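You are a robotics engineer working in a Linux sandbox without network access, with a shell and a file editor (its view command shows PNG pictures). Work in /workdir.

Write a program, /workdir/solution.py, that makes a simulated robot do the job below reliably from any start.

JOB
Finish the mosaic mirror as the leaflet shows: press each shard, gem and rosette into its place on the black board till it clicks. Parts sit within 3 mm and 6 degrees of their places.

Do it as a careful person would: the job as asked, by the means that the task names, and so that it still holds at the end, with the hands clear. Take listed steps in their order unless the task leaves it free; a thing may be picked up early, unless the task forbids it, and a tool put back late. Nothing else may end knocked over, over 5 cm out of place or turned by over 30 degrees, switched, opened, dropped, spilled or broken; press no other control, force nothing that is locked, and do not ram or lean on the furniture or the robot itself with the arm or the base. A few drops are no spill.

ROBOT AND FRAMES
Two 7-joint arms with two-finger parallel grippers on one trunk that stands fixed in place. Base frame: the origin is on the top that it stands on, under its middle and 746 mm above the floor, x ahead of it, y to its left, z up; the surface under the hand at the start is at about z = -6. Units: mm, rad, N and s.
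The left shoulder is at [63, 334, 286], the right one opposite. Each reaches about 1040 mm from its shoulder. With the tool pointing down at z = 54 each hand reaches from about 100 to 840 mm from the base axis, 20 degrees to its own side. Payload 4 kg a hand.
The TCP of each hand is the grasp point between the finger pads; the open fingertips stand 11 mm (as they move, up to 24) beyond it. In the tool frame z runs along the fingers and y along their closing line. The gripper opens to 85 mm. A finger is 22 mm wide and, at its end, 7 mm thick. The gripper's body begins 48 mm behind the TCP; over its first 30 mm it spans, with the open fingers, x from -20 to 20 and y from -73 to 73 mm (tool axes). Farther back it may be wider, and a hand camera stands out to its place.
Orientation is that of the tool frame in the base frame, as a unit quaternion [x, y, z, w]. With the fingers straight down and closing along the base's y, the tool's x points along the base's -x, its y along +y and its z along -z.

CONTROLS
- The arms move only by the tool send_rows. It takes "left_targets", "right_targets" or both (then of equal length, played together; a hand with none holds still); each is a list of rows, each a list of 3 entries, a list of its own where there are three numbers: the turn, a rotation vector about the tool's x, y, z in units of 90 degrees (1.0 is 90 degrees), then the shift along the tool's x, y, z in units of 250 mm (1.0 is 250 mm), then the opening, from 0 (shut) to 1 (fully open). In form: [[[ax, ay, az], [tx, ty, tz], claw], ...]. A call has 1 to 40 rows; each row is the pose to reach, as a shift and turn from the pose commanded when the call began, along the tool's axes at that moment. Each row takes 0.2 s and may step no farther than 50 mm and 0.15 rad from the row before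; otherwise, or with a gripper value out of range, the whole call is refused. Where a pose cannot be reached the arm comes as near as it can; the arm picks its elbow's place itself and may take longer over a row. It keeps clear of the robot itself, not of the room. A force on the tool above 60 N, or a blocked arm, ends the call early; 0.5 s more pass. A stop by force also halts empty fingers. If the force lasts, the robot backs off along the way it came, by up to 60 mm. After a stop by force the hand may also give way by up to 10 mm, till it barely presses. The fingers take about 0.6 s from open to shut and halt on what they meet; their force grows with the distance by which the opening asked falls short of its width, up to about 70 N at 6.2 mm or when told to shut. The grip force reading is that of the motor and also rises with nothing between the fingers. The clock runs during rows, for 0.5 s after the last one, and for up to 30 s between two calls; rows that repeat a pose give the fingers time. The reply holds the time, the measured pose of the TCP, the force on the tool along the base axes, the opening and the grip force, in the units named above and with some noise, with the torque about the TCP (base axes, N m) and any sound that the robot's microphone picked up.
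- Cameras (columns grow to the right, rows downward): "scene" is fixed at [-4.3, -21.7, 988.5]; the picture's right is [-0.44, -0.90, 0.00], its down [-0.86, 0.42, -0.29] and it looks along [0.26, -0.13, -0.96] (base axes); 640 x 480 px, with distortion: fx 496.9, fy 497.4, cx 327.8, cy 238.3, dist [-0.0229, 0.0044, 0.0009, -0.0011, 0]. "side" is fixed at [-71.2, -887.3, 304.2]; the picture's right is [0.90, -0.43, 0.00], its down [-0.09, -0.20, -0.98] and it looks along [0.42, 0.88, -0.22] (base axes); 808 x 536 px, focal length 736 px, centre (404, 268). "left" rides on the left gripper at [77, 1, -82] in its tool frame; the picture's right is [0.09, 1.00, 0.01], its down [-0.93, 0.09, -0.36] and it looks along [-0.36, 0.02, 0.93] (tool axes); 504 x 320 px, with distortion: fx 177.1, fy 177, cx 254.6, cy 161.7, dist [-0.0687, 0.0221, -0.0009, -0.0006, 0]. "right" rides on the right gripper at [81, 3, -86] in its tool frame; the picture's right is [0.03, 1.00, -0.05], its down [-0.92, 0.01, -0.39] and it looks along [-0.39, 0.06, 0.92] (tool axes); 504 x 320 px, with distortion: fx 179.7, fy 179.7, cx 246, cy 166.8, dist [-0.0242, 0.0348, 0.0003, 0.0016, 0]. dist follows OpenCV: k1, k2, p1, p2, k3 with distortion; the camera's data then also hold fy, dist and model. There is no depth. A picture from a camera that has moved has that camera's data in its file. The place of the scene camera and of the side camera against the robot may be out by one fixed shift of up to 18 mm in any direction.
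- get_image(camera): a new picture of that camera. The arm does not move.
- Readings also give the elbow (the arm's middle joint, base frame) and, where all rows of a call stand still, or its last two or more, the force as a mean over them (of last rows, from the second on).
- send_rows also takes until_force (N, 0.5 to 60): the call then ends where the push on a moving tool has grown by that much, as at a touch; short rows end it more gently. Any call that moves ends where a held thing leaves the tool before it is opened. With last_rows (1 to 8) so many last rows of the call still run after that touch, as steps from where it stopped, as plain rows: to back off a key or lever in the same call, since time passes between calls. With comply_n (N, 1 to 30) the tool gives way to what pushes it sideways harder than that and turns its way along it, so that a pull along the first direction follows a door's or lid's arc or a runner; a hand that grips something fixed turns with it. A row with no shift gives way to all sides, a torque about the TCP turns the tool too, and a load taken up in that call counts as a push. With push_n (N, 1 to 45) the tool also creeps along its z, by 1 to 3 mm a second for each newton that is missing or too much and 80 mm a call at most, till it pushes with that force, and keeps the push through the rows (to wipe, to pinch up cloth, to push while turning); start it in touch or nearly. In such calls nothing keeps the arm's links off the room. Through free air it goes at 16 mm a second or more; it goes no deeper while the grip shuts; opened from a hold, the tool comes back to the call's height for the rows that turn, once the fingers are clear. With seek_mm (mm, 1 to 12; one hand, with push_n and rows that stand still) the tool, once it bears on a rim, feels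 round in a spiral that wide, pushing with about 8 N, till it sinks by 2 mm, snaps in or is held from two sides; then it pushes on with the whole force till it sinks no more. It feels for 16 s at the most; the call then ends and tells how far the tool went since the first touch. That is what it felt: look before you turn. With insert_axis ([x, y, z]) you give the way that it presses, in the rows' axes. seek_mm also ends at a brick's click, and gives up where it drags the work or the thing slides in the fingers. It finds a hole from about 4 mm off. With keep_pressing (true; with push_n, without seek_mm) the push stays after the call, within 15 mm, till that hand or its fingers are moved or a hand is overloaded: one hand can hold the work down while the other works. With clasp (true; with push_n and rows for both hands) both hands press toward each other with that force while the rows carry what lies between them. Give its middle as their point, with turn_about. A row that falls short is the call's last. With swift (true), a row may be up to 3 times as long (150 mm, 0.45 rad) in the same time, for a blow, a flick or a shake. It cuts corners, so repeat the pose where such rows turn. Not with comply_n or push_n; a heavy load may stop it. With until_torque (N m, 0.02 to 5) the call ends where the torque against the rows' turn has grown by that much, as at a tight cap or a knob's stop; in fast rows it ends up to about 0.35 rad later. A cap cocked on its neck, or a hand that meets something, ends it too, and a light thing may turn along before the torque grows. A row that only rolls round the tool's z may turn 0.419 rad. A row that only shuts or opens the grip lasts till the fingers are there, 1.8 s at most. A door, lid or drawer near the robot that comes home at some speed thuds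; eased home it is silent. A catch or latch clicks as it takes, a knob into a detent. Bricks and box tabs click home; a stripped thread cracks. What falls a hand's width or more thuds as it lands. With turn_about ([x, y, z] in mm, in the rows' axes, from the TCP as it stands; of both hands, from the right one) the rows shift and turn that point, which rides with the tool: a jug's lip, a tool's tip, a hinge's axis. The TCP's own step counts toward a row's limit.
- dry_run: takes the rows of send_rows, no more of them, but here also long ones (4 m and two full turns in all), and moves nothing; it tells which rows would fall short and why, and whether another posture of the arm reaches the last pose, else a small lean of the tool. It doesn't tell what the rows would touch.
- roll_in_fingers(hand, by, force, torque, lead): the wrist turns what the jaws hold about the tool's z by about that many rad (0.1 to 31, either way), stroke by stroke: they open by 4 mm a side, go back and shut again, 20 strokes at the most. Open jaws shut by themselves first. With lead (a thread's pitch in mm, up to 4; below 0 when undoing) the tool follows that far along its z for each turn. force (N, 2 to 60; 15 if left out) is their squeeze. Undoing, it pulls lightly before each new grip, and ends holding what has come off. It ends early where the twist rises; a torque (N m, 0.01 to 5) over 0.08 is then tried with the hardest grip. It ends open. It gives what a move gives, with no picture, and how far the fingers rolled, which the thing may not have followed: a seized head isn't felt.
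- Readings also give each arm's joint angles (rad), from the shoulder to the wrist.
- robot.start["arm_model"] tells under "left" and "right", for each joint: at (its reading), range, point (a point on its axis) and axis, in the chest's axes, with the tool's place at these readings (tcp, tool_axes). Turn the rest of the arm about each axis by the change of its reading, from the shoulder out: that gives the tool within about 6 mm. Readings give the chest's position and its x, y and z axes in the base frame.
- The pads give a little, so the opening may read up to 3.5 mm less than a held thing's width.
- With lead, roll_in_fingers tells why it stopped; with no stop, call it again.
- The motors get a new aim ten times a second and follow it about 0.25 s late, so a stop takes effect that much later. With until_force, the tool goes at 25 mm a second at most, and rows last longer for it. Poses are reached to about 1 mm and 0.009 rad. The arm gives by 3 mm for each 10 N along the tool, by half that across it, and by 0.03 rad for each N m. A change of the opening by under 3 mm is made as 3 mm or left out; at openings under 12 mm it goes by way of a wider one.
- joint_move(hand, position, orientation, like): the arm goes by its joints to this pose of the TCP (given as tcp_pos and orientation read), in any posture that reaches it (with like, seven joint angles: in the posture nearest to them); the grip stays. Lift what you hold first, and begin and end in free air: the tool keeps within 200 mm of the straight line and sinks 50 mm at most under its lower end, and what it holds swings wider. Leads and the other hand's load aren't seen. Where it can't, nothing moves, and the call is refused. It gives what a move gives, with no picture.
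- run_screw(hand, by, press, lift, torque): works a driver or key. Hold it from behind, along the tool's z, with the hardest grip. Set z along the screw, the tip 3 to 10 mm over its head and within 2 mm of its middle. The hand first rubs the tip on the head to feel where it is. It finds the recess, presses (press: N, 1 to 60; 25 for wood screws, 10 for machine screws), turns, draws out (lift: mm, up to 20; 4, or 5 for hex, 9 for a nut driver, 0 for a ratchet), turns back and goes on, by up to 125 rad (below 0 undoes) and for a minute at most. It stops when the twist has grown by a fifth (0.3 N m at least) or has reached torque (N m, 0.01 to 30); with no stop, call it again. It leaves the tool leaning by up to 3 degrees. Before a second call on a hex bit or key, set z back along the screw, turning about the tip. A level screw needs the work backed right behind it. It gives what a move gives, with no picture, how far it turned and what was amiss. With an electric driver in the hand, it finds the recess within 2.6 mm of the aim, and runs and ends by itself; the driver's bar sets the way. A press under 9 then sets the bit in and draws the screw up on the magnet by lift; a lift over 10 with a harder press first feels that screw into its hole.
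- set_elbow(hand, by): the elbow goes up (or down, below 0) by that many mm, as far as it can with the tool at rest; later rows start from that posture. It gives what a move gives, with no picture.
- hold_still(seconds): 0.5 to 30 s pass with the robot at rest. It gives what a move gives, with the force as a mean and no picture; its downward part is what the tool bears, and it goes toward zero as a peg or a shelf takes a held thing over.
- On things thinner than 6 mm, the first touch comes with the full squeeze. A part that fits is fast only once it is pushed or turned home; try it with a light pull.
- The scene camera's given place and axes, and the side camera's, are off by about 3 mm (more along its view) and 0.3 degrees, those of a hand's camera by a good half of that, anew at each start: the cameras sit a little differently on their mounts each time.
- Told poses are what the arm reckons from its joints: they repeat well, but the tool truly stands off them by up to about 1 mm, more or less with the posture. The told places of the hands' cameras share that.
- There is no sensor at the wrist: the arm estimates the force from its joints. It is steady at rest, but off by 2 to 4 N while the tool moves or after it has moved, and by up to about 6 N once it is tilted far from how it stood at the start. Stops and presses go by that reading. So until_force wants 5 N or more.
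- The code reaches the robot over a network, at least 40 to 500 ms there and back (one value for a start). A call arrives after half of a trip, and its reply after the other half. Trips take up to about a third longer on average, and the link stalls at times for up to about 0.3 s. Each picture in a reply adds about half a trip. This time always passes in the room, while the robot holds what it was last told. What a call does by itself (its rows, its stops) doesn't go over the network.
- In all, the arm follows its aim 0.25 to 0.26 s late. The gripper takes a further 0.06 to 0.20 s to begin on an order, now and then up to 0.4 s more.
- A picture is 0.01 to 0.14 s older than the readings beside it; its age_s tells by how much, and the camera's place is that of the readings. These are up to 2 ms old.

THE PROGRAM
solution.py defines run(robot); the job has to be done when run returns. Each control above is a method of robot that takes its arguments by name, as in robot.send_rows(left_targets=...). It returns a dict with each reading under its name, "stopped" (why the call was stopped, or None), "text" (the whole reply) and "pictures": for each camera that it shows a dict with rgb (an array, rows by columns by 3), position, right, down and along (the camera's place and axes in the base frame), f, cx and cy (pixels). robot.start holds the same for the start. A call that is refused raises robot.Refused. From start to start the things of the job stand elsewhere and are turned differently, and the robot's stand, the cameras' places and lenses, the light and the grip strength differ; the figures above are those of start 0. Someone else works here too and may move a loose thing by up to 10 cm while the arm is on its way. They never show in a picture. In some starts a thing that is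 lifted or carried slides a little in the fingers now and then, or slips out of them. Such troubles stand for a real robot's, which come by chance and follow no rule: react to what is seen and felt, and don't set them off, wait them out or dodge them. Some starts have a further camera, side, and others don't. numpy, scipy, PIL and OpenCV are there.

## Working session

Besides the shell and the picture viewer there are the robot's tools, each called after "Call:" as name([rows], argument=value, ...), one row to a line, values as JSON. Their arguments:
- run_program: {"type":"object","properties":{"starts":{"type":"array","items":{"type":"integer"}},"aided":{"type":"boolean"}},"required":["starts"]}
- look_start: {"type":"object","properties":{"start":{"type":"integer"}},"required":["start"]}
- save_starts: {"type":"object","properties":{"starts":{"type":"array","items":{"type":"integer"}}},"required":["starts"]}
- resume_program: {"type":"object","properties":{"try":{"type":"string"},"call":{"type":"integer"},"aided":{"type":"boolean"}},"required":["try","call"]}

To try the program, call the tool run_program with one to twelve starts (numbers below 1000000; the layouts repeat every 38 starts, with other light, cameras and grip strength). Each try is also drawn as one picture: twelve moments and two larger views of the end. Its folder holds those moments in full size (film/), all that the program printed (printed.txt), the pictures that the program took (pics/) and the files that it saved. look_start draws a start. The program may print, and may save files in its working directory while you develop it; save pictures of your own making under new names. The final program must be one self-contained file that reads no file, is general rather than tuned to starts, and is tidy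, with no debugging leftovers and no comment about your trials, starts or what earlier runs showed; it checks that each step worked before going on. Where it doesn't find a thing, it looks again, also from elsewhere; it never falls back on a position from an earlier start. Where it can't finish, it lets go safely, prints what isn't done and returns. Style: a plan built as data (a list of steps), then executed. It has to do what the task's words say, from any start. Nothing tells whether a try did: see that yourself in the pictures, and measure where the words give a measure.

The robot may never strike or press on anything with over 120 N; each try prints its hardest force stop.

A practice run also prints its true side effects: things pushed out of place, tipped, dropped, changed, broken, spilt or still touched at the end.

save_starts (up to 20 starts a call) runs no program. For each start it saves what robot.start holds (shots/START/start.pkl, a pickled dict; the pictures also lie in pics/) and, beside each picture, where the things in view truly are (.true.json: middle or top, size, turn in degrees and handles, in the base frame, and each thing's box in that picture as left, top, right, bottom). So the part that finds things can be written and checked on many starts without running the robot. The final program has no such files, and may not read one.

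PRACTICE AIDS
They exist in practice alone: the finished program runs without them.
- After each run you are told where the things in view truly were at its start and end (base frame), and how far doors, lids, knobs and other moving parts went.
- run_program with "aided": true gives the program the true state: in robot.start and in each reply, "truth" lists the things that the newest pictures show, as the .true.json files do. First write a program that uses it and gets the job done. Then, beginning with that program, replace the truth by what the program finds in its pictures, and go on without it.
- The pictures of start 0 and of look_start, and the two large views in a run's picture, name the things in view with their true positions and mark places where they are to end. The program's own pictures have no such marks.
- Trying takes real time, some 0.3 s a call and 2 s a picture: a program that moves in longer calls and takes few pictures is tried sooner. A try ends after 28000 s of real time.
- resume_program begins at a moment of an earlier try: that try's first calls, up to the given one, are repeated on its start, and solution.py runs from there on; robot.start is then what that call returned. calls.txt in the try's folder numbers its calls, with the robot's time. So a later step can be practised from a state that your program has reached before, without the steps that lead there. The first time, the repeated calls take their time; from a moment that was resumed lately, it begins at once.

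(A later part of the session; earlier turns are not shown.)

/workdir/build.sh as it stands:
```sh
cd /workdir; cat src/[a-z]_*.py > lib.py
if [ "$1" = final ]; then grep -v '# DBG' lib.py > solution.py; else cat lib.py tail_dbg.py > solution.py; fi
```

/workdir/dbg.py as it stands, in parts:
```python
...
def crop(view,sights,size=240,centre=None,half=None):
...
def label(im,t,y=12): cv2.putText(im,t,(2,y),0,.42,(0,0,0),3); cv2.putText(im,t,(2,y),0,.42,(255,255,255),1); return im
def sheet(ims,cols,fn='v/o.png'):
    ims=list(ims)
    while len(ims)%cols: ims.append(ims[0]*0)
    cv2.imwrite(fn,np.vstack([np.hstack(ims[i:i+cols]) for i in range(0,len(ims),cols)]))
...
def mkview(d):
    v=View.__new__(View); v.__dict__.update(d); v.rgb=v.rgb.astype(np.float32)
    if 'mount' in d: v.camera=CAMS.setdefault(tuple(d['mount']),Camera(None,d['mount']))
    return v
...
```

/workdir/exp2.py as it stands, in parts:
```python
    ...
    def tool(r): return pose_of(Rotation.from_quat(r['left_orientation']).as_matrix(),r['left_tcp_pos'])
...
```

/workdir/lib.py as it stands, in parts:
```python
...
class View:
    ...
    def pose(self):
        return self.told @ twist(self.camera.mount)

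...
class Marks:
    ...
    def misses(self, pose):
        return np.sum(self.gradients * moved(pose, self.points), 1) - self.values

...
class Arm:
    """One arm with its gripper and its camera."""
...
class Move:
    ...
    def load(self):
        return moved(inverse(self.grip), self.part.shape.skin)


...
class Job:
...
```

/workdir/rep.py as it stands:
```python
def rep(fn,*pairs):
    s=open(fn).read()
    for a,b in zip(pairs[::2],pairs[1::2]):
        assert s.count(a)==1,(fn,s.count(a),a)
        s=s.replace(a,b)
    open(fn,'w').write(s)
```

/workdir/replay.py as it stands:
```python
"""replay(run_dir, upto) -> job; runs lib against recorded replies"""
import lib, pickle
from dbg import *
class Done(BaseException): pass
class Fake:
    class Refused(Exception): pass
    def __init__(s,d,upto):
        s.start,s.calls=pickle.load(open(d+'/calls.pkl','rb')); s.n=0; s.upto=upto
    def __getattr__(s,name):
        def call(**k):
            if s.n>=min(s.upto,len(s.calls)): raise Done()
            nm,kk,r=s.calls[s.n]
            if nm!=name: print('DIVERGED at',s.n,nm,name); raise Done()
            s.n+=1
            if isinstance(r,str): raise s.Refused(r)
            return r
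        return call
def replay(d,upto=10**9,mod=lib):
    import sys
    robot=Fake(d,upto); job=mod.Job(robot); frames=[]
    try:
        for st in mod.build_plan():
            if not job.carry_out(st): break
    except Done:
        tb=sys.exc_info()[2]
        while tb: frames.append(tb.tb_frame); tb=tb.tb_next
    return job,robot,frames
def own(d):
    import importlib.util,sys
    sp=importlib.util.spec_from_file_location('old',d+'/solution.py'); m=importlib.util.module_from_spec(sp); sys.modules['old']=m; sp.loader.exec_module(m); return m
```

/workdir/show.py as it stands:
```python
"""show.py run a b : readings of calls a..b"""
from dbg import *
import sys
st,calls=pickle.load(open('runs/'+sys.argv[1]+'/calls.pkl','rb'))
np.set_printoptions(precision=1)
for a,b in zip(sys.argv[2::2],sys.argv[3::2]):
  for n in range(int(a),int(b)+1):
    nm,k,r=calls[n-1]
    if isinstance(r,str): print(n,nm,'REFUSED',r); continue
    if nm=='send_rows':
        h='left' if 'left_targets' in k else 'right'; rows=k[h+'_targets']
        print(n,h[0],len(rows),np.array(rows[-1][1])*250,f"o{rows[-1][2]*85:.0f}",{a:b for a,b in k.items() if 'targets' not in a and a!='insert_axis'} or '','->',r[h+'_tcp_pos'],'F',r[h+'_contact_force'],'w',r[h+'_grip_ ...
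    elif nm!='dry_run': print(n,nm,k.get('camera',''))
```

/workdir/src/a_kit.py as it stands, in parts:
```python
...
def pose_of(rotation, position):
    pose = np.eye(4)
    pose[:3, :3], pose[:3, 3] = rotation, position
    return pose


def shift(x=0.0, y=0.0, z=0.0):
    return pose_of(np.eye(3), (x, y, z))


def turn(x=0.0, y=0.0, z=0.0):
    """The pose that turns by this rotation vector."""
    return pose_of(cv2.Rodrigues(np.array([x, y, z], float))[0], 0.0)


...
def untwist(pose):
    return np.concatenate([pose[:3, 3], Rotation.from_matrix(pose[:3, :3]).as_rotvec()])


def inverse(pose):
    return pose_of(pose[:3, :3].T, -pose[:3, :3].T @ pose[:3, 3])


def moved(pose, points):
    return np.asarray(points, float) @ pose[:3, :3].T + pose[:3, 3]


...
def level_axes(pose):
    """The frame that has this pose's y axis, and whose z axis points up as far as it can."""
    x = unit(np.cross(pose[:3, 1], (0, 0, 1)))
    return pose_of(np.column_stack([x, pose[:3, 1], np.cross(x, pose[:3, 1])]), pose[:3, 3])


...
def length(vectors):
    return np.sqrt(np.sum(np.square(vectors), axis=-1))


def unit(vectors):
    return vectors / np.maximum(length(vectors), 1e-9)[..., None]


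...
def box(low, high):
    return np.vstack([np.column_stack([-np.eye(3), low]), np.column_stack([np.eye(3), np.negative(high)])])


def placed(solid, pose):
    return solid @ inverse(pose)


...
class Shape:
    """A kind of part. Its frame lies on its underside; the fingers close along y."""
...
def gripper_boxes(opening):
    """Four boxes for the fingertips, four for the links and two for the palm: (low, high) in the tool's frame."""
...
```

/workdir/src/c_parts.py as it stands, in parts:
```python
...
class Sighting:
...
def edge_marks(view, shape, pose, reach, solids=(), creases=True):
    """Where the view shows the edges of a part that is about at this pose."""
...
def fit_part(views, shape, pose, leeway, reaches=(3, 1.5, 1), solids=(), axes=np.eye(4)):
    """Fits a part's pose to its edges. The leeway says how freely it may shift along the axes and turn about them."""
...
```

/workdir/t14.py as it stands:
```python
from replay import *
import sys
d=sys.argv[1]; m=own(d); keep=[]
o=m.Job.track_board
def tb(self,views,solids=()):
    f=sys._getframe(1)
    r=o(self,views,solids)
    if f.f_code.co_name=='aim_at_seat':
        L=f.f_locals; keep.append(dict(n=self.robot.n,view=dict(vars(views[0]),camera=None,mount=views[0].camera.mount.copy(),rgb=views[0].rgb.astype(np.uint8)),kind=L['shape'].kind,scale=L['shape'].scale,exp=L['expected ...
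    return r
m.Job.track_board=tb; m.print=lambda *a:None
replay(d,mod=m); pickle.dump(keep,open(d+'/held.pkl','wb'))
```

```bash
cd /workdir && python - <<'E'
from rep import rep
rep('t14.py','''m.Job.track_board=tb;''','''og=m.Arm.grip; G={}
def grip(self,opening):
    og(self,opening); f=sys._getframe(1)
    if f.f_code.co_name=='take': G['g']=inverse(f.f_locals['move'].part.pose)@self.tool
m.Arm.grip=grip
m.Job.track_board=tb;''',"exp=L['expected']","exp=L['arm'].tool@inverse(G['g'])")
E
python t14.py runs/012_start3 & python t14.py runs/012_start11; wait
cat >> src/c_parts.py <<'E'


def fit_held(view, shape, expected, tool):
    """Finds a part between the pads, where it may have slid along them or turned about their closing line."""
    frame = pose_of(level_axes(tool)[:3, :3], moved(expected, shape.middle))

    def rated(pose):
        outline, marks = (edge_marks(view, shape, pose, 1.5, creases=creases) for creases in (False, True))
        outer = np.arange(len(marks.values)) < len(outline.values)
        shown = marks.weights * np.where(outer, 1, 2) * np.exp(-0.5 * (marks.misses(pose) / 0.9) ** 2)
        endwise = np.abs(unit(marks.gradients @ frame[:3, :2])[:, 0]) > 0.4
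        ahead = moved(inverse(frame) @ expected, marks.points)[:, 0] > 0
        groups = [outer & endwise & ahead, outer & endwise & ~ahead, outer & ~endwise] + [~outer] * (not shape.pin)
        return Sighting(shape, pose, np.mean([shown[group].sum() / max(group.sum(), 3) for group in groups]))

    options = [rated(fit_part([view], shape, expected, (0.2, 0.3, 0.03, 1e-4, 1e-3, 0.003), (2, 1.5), axes=frame).pose)]
    for x, z, pitch in itertools.product((-12, -6, 0, 6, 12), (-6, -3, 0, 3), [0] if shape.pin else (-0.2, 0, 0.2)):
        start = frame @ shift(x, 0, z) @ turn(y=pitch) @ inverse(frame) @ expected
        option = rated(fit_part([view], shape, start, (2, 0.3, 1, 1e-4, 0.01, 0.003), (4, 3, 2, 1.5, 1), axes=frame).pose)
        slide = untwist(inverse(frame) @ option.pose @ inverse(expected) @ frame)
        options.append(replace(option, score=option.score - 0.1 - 0.004 * length(slide[:3]) - 0.2 * abs(slide[4])))
    return max(options, key=lambda option: option.score)
E
sh build.sh
cat > t17.py <<'E'
from dbg import *
import sys
np.set_printoptions(precision=1)
d=sys.argv[1]; last=-99
for h in pickle.load(open(d+'/held.pkl','rb')):
    if h['n']-last>18:
        v=mkview(h['view']); s=Shape(h['kind'],h['scale']); ax=level_axes(h['tool']); v.blockers=[placed(box(*b),h['tool']) for b in gripper_boxes(h['width'])]
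        ax[:3,3]=moved(h['exp'],s.middle); out=[]
        for x,z,p in ((0,0,0),(0,2,0),(0,5,0),(4,0,0),(-8,0,0),(0,0,.15),(3,3,-.15)):
            f=fit_held(v,s,ax@shift(x,0,z)@turn(y=p)@inverse(ax)@h['exp'],h['tool'])
            m=untwist(inverse(ax)@f.pose@inverse(h['exp'])@ax)[[0,2,4]]*[1,1,57.3]
            out.append("%.2f[%4.1f %4.1f %3.0f]"%(f.score,*m))
        print(h['n'],h['kind'][:4],' '.join(out))
    last=h['n']
E
python t17.py runs/012_start3 > o1.txt & python t17.py runs/012_start11 > o2.txt; wait; cat o1.txt o2.txt
```

```text
81 teal 0.63[ 0.6 -5.5   1] 0.62[ 0.8 -5.6   1] 0.51[-0.6 -3.7   1] 0.63[ 0.8 -5.8   1] 0.61[ 0.8 -5.8   1] 0.40[ 2.5 -7.7  -2] 0.63[-0.2 -4.8   3]
146 pink 0.70[-0.2 -0.0  -0] 0.61[-0.4  0.2  -0] 0.60[-0.4  0.2  -0] 0.61[-0.5  0.4  -0] 0.59[-0.5  0.4  -0] 0.53[-0.7  1.2  -2] 0.51[-0.5 -0.5   2]
173 yell 0.63[-0.3 -0.0   0] 0.56[-0.6  2.0   0] 0.53[-0.5 -0.0   0] 0.54[-0.3 -0.1   0] 0.52[-0.3 -0.1   0] 0.42[-0.1 -1.0  -2] 0.51[-1.1  1.3   2]
198 blue 0.71[ 0.2  0.0   0] 0.75[-0.4  2.0   0] 0.62[-0.7  2.1   0] 0.63[-0.4  1.6  -0] 0.62[-0.4  1.6  -0] 0.54[-0.3  1.6  -2] 0.61[-0.5  1.2   3]
222 red 0.55[-0.0 -0.0   0] 0.59[-0.4  2.0   0] 0.50[-0.9  1.0   1] 0.52[-0.7  0.4   1] 0.51[-0.7  0.4   1] 0.42[-8.4  4.2  -3] 0.49[-1.7  2.8   3]
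247 gree 0.77[-0.2  0.0  -0] 0.70[-0.9  0.8  -0] 0.69[-0.9  0.8  -0] 0.69[-0.7  0.6  -0] 0.68[-0.7  0.6  -0] 0.58[-0.4  0.5  -1] 0.59[-0.6 -0.4   2]
330 gree 0.51[-9.0  2.8  -0] 0.51[-8.8  2.3  -0] 0.51[-8.8  2.3  -0] 0.56[-3.7 -0.6  -0] 0.62[-8.1  0.0  -0] 0.51[-0.2 -0.0   9] 0.48[-4.2 -0.2   2]
358 purp 0.71[ 0.4  0.0   0] 0.76[-0.5  2.0   0] 0.69[-0.5  1.8   0] 0.68[-0.2  1.2   0] 0.67[-0.2  1.2   0] 0.56[ 0.4  0.0  -2] 0.60[-1.0  2.4   2]
416 oran 0.70[-0.0  0.0   0] 0.60[ 0.2 -0.2   0] 0.59[ 0.2 -0.2   0] 0.60[ 1.8 -2.0  -0] 0.58[-0.2  0.3   0] 0.54[ 0.9 -2.4  -3] 0.54[-1.1  2.5   3]
441 gem 0.58[ 0.2  0.0  -0] 0.63[-0.4  2.0   0] 0.58[-1.1  2.2   0] 0.56[-1.1  2.3   0] 0.56[-1.1  2.3   0] 0.49[-0.6  1.4  -2] 0.48[-1.8  3.4   3]
469 gem 0.51[ 0.3  0.0  -0] 0.47[-0.5  2.0   0] 0.42[-0.3  1.2   0] 0.42[-0.0  0.8  -0] 0.41[-0.0  0.8  -0] 0.36[ 5.5 -1.3   9] 0.38[-1.3  2.8   3]
494 rose 0.51[-0.0  0.0  -0] 0.44[-2.5  4.4   0] 0.44[-2.5  4.4   0] 0.42[-1.8  3.2  -0] 0.41[-1.8  3.2  -0] 0.46[ 0.1  0.0   9] 0.49[-3.5  5.4  -9]
517 rose 0.47[-0.1 -0.0  -0] 0.43[-2.0  2.7  -0] 0.43[-2.0  2.7  -0] 0.39[-0.7  0.6  -0] 0.38[-0.7  0.6  -0] 0.47[-0.0  0.0   9] 0.53[-1.8  2.3  -9]
541 rose 0.66[-0.1 -0.0  -0] 0.59[-1.0  0.2  -0] 0.58[-1.0  0.2  -0] 0.57[-0.9  0.3  -0] 0.57[-2.0  1.3   0] 0.61[-0.1 -0.0   9] 0.56[-1.0  0.2  -9]
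566 rose 0.53[ 0.0  0.0  -0] 0.40[-1.5  1.7  -0] 0.39[-1.5  1.7  -0] 0.37[-2.6  2.7   0] 0.38[-2.6  2.7   0] 0.35[-3.9  4.0   9] 0.34[-0.5  0.2  -9]
81 teal 0.79[-0.0  0.0  -0] 0.71[-1.2  1.7   0] 0.70[-1.2  1.7   0] 0.70[-0.6  0.8  -0] 0.69[-0.6  0.8  -0] 0.63[ 0.0 -0.1  -2] 0.59[-1.7  2.6   3]
106 pink 0.58[-1.9  1.4  -0] 0.56[-2.2  2.1  -0] 0.55[-2.2  2.1  -0] 0.57[-2.4  2.5   0] 0.57[-2.4  2.5   0] 0.43[-1.3  0.2  -3] 0.47[-2.5  2.2   2]
162 pink 0.52[ 2.7  0.1   0] 0.52[ 3.1 -0.6   0] 0.51[ 3.1 -0.6   0] 0.57[ 3.5 -0.0   0] 0.50[ 3.7 -1.5   0] 0.40[ 3.9 -1.5  -2] 0.48[ 1.4  1.6   3]
189 yell 0.64[-0.2 -0.0  -0] 0.60[-0.4  2.0   0] 0.57[-1.8  2.3   0] 0.56[-0.8 -0.8  -0] 0.55[-0.8 -0.8  -0] 0.38[-0.1 -3.2  -3] 0.57[-2.4  2.5   3]
216 blue 0.43[ 0.2  0.0   0] 0.41[-0.4  2.0   0] 0.35[ 0.0  0.9   0] 0.35[ 0.1  0.6   0] 0.33[ 0.1  0.6   0] 0.34[-3.0  4.4   8] 0.36[ 0.7 -1.2   3]
286 red 0.54[-4.0  0.7  -0] 0.53[-1.7  6.1  11] 0.55[-0.3  5.0   0] 0.48[-2.0  4.8  11] 0.48[-4.0  2.9  -0] 0.53[-1.3  4.0   9] 0.51[-3.8  3.1  -9]
312 gree 0.55[-0.2 -0.0   0] 0.46[-0.2 -0.4   0] 0.45[-0.2 -0.4   0] 0.45[-0.7  0.1   0] 0.44[-0.7  0.1   0] 0.38[ 0.0 -1.7  -3] 0.44[-2.3  2.5   3]
383 purp 0.62[ 0.3  1.2  -0] 0.72[-0.2  2.0  -0] 0.61[-0.2  1.8  -0] 0.61[ 0.2  1.3  -0] 0.59[ 0.2  1.3  -0] 0.58[ 1.0  0.2  -2] 0.50[ 1.0 -1.1   3]
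420 oran 0.64[ 0.2  0.0   0] 0.66[-0.2  2.0   0] 0.54[-0.5  2.4   0] 0.53[-0.2  1.7   0] 0.52[-0.8  2.9   0] 0.48[ 0.6  0.3  -2] 0.50[-0.6  1.4   3]
445 gem 0.17[ 0.2  0.0   0] 0.19[-0.1  2.0   0] 0.09[-1.1  2.4   0] 0.08[ 1.0  0.1  -0] 0.16[-8.0  0.0  -0] 0.14[-0.1 -0.0   9] 0.09[ 3.0  3.0  -9]
513 gem 0.48[-1.2  2.5  -0] 0.52[-0.4  2.0  -0] 0.48[-1.2  2.5  -0] 0.47[-1.3  2.6  -0] 0.46[-1.3  2.6  -0] 0.47[-0.8  1.7  -3] 0.47[-0.5 -0.3  -8]
540 rose 0.53[-0.1 -0.0  -0] 0.49[-2.4  2.7  -0] 0.49[-2.4  2.7  -0] 0.46[-2.5  2.9  -0] 0.47[-2.5  2.9  -0] 0.47[-0.0  0.0   9] 0.60[-2.7  2.9  -9]
564 rose 0.42[-0.1 -0.0   0] 0.36[-0.1  2.0   0] 0.32[-0.1 -0.8  -0] 0.35[ 0.5 -2.4  -0] 0.33[ 0.5 -2.4  -0] 0.41[-0.1 -0.0   9] 0.36[ 1.3 -3.2  -9]
589 rose 0.59[ 0.1  0.0  -0] 0.52[-0.2  1.1  -0] 0.51[-0.2  1.1  -0] 0.51[-0.3  0.8  -0] 0.50[-0.3  0.8  -0] 0.49[ 0.1  0.0   9] 0.67[-0.6  0.7  -9]
614 rose 0.43[ 0.1  0.0  -0] 0.42[-2.7  3.0   0] 0.41[-2.7  3.0   0] 0.41[-2.4  3.0   0] 0.41[-2.4  3.0   0] 0.47[-3.5  4.3   9] 0.31[-5.3  4.2  -9]
```

```bash
cd /workdir && cat > t15.py <<'E'
from dbg import *
ims=[]
for d,ns in (('runs/012_start11',(106,216,286,445,513,383)),('runs/012_start3',(81,330))):
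    for h in pickle.load(open(d+'/held.pkl','rb')):
        if h['n'] in ns:
            v=mkview(h['view']); s=Shape(h['kind'],h['scale'])
            ims.append(label(crop(v,[Sighting(s,h['exp'])],380),f"{d[-2:]} {h['n']} w{h['width']:.1f}/{s.width:.1f}"))
sheet(ims,4)
E
python t15.py
```

```text
(no output)
```

View /workdir/v/o.png

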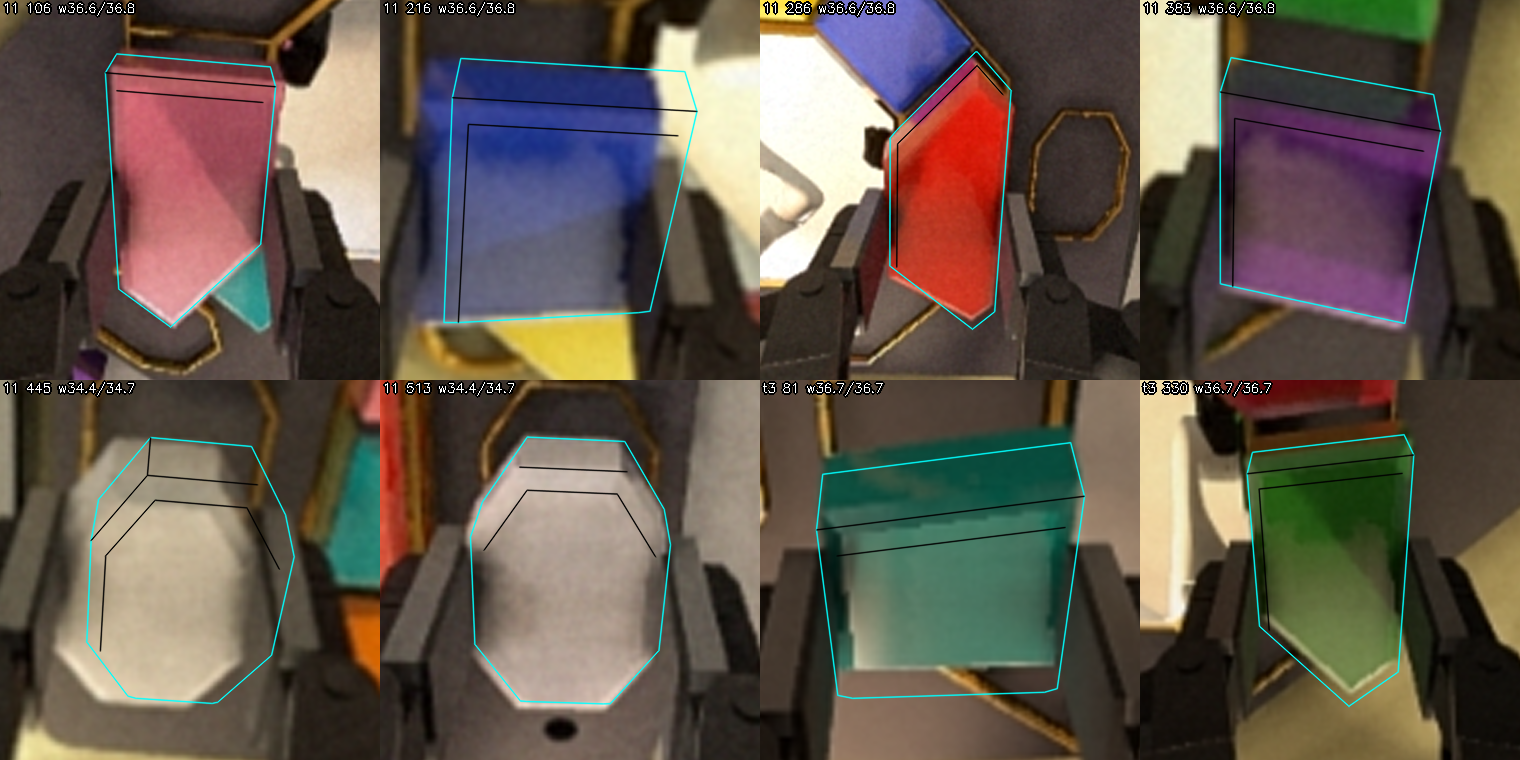

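```bash
cd /workdir && python - <<'E'
import pickle
for d in ('012_start3','012_start11'):
    st,calls=pickle.load(open(f'runs/{d}/calls.pkl','rb'))
    for n,(nm,k,r) in enumerate(calls,1):
        if not isinstance(r,str) and r.get('stopped') and 'changed by' not in r['stopped']: print(d,n,r['stopped'][:250])
        if 'seek_mm' in k: print('  seek',n,r['text'].split('\n')[0][:220])
    print({(nm,r.get('heard')) for nm,k,r in calls if not isinstance(r,str)})
E
python show.py 012_start3 175 180 496 500 518 522
```

```text
  seek 84 t: 194.9
012_start3 178 stopped in row 4 (right hand): the force on the tool passed its limit at 60 N (the readings are from after the stop); the commanded pose is now the measured one
  seek 225 t: 464.6
012_start3 250 stopped in row 2 (right hand): it sank and bears again, or is held from two sides; the commanded pose is now the measured one
  seek 250 t: 510.7
012_start3 262 stopped in row 2 (right hand): it sank and bears again, or is held from two sides; the commanded pose is now the measured one
  seek 262 t: 533.4
  seek 274 t: 566.8
012_start3 333 stopped in row 2 (left hand): it sank and bears again, or is held from two sides; the commanded pose is now the measured one
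  seek 333 t: 693.2
012_start3 472 stopped in row 2 (right hand): it sank and bears again, or is held from two sides; the commanded pose is now the measured one
  seek 472 t: 939.8
012_start3 497 stopped in row 2 (right hand): it sank and bears again, or is held from two sides; the commanded pose is now the measured one
  seek 497 t: 978.3
012_start3 569 stopped in row 2 (right hand): it sank and bears again, or is held from two sides; the commanded pose is now the measured one
  seek 569 t: 1097.6
{('joint_move', None), ('send_rows', None), ('dry_run', None), ('get_image', None), ('send_rows', 'snap')}
  seek 109 t: 212.3
  seek 165 t: 333.4
  seek 289 t: 544.4
  seek 321 t: 603.2
012_start11 324 stopped in row 3 (right hand): the force on the tool passed its limit at 67 N (the readings are from after the stop); the commanded pose is now the measured one
  seek 336 t: 637.3
012_start11 339 stopped in row 3 (right hand): the force on the tool passed its limit at 72 N (the readings are from after the stop); the commanded pose is now the measured one
012_start11 348 stopped in row 2 (right hand): it sank and bears again, or is held from two sides; the commanded pose is now the measured one
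  seek 348 t: 659.4
012_start11 352 stopped in row 2 (right hand): the force on the tool passed its limit at 62 N (the readings are from after the stop); the commanded pose is now the measured one
  seek 423 t: 800.0
012_start11 567 stopped in row 2 (right hand): it sank and bears again, or is held from two sides; the commanded pose is now the measured one
  seek 567 t: 1010.2
012_start11 617 stopped in row 2 (right hand): it sank and bears again, or is held from two sides; the commanded pose is now the measured one
  seek 617 t: 1091.2
{('joint_move', None), ('send_rows', None), ('send_rows', 'pop'), ('dry_run', None), ('get_image', None), ('send_rows', 'snap')}
175 r 5 [ 0.  0. 16.] o0 {'until_force': 6} -> [410.5, -137.7, 45.0] F [0.5, 1.2, 0.9] w 36.7 82.3 stopped in row 4 (right hand): the force on the tool changed by as muc 
176 r 4 [-0.1  0.1  8. ] o0  -> [411.3, -137.0, 42.5] F [-2.7, 1.8, 11.7] w 36.7 82.4  
177 r 4 [-0.1  0.5  8. ] o0  -> [411.3, -136.7, 42.4] F [-5.2, -0.3, 29.4] w 36.7 83.2  
178 r 4 [0.2 0.8 8. ] o0  -> [411.3, -137.0, 41.3] F [-0.1, 1.3, 1.5] w 36.7 83.1 stopped in row 4 (right hand): the force on the tool passed its limit  snap
179 r 2 [0. 0. 0.] o0  -> [411.3, -137.0, 41.3] F [0.6, -0.8, 1.3] w 36.7 83.3  
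180 r 1 [0. 0. 0.] o44  -> [410.9, -136.5, 41.5] F [1.4, 0.2, 0.6] w 44.0 0.1  
496 r 7 [-0.   0.  24.6] o0 {'until_force': 6} -> [425.1, 1.9, 50.9] F [0.1, 0.8, 3.2] w 26.0 83.1 stopped in row 4 (right hand): the force on the tool changed by as muc 
497 r 2 [0. 0. 0.] o0 {'push_n': 12, 'seek_mm': 4} -> [426.7, 1.6, 42.4] F [0.7, -0.1, 3.5] w 26.0 82.6 stopped in row 2 (right hand): it sank and bears again, or is held fro snap
498 r 2 [0. 0. 0.] o0  -> [426.7, 1.6, 42.4] F [0.4, 0.1, 2.8] w 26.0 82.4  
499 r 1 [0. 0. 0.] o33  -> [426.7, 1.7, 42.3] F [0.2, 0.3, 2.7] w 32.5 0.0  
500 r 3 [  0.3  -0.  -35. ] o33  -> [426.6, 1.6, 76.9] F [0.8, 0.7, -0.7] w 32.5 0.0  
518 r 3 [-1.5 -0.1 19.7] o0  -> [391.1, -253.2, 57.8] F [0.4, 0.9, 2.7] w 26.4 82.8  
519 r 7 [-0.   0.  24.6] o0 {'until_force': 6} -> [392.3, -253.0, 41.9] F [1.6, 1.6, 3.1] w 26.4 82.9 stopped in row 7 (right hand): the force on the tool changed by as muc snap
520 r 2 [0. 0. 0.] o0  -> [392.3, -253.0, 41.9] F [3.1, 1.4, 2.0] w 26.4 82.9  
521 r 1 [0. 0. 0.] o33  -> [391.1, -253.1, 41.8] F [1.9, 1.6, 1.2] w 32.8 0.0  
522 r 3 [  0.1   0.1 -35. ] o33  -> [391.1, -253.3, 77.4] F [1.2, 1.2, 1.1] w 32.8 0.0  
```

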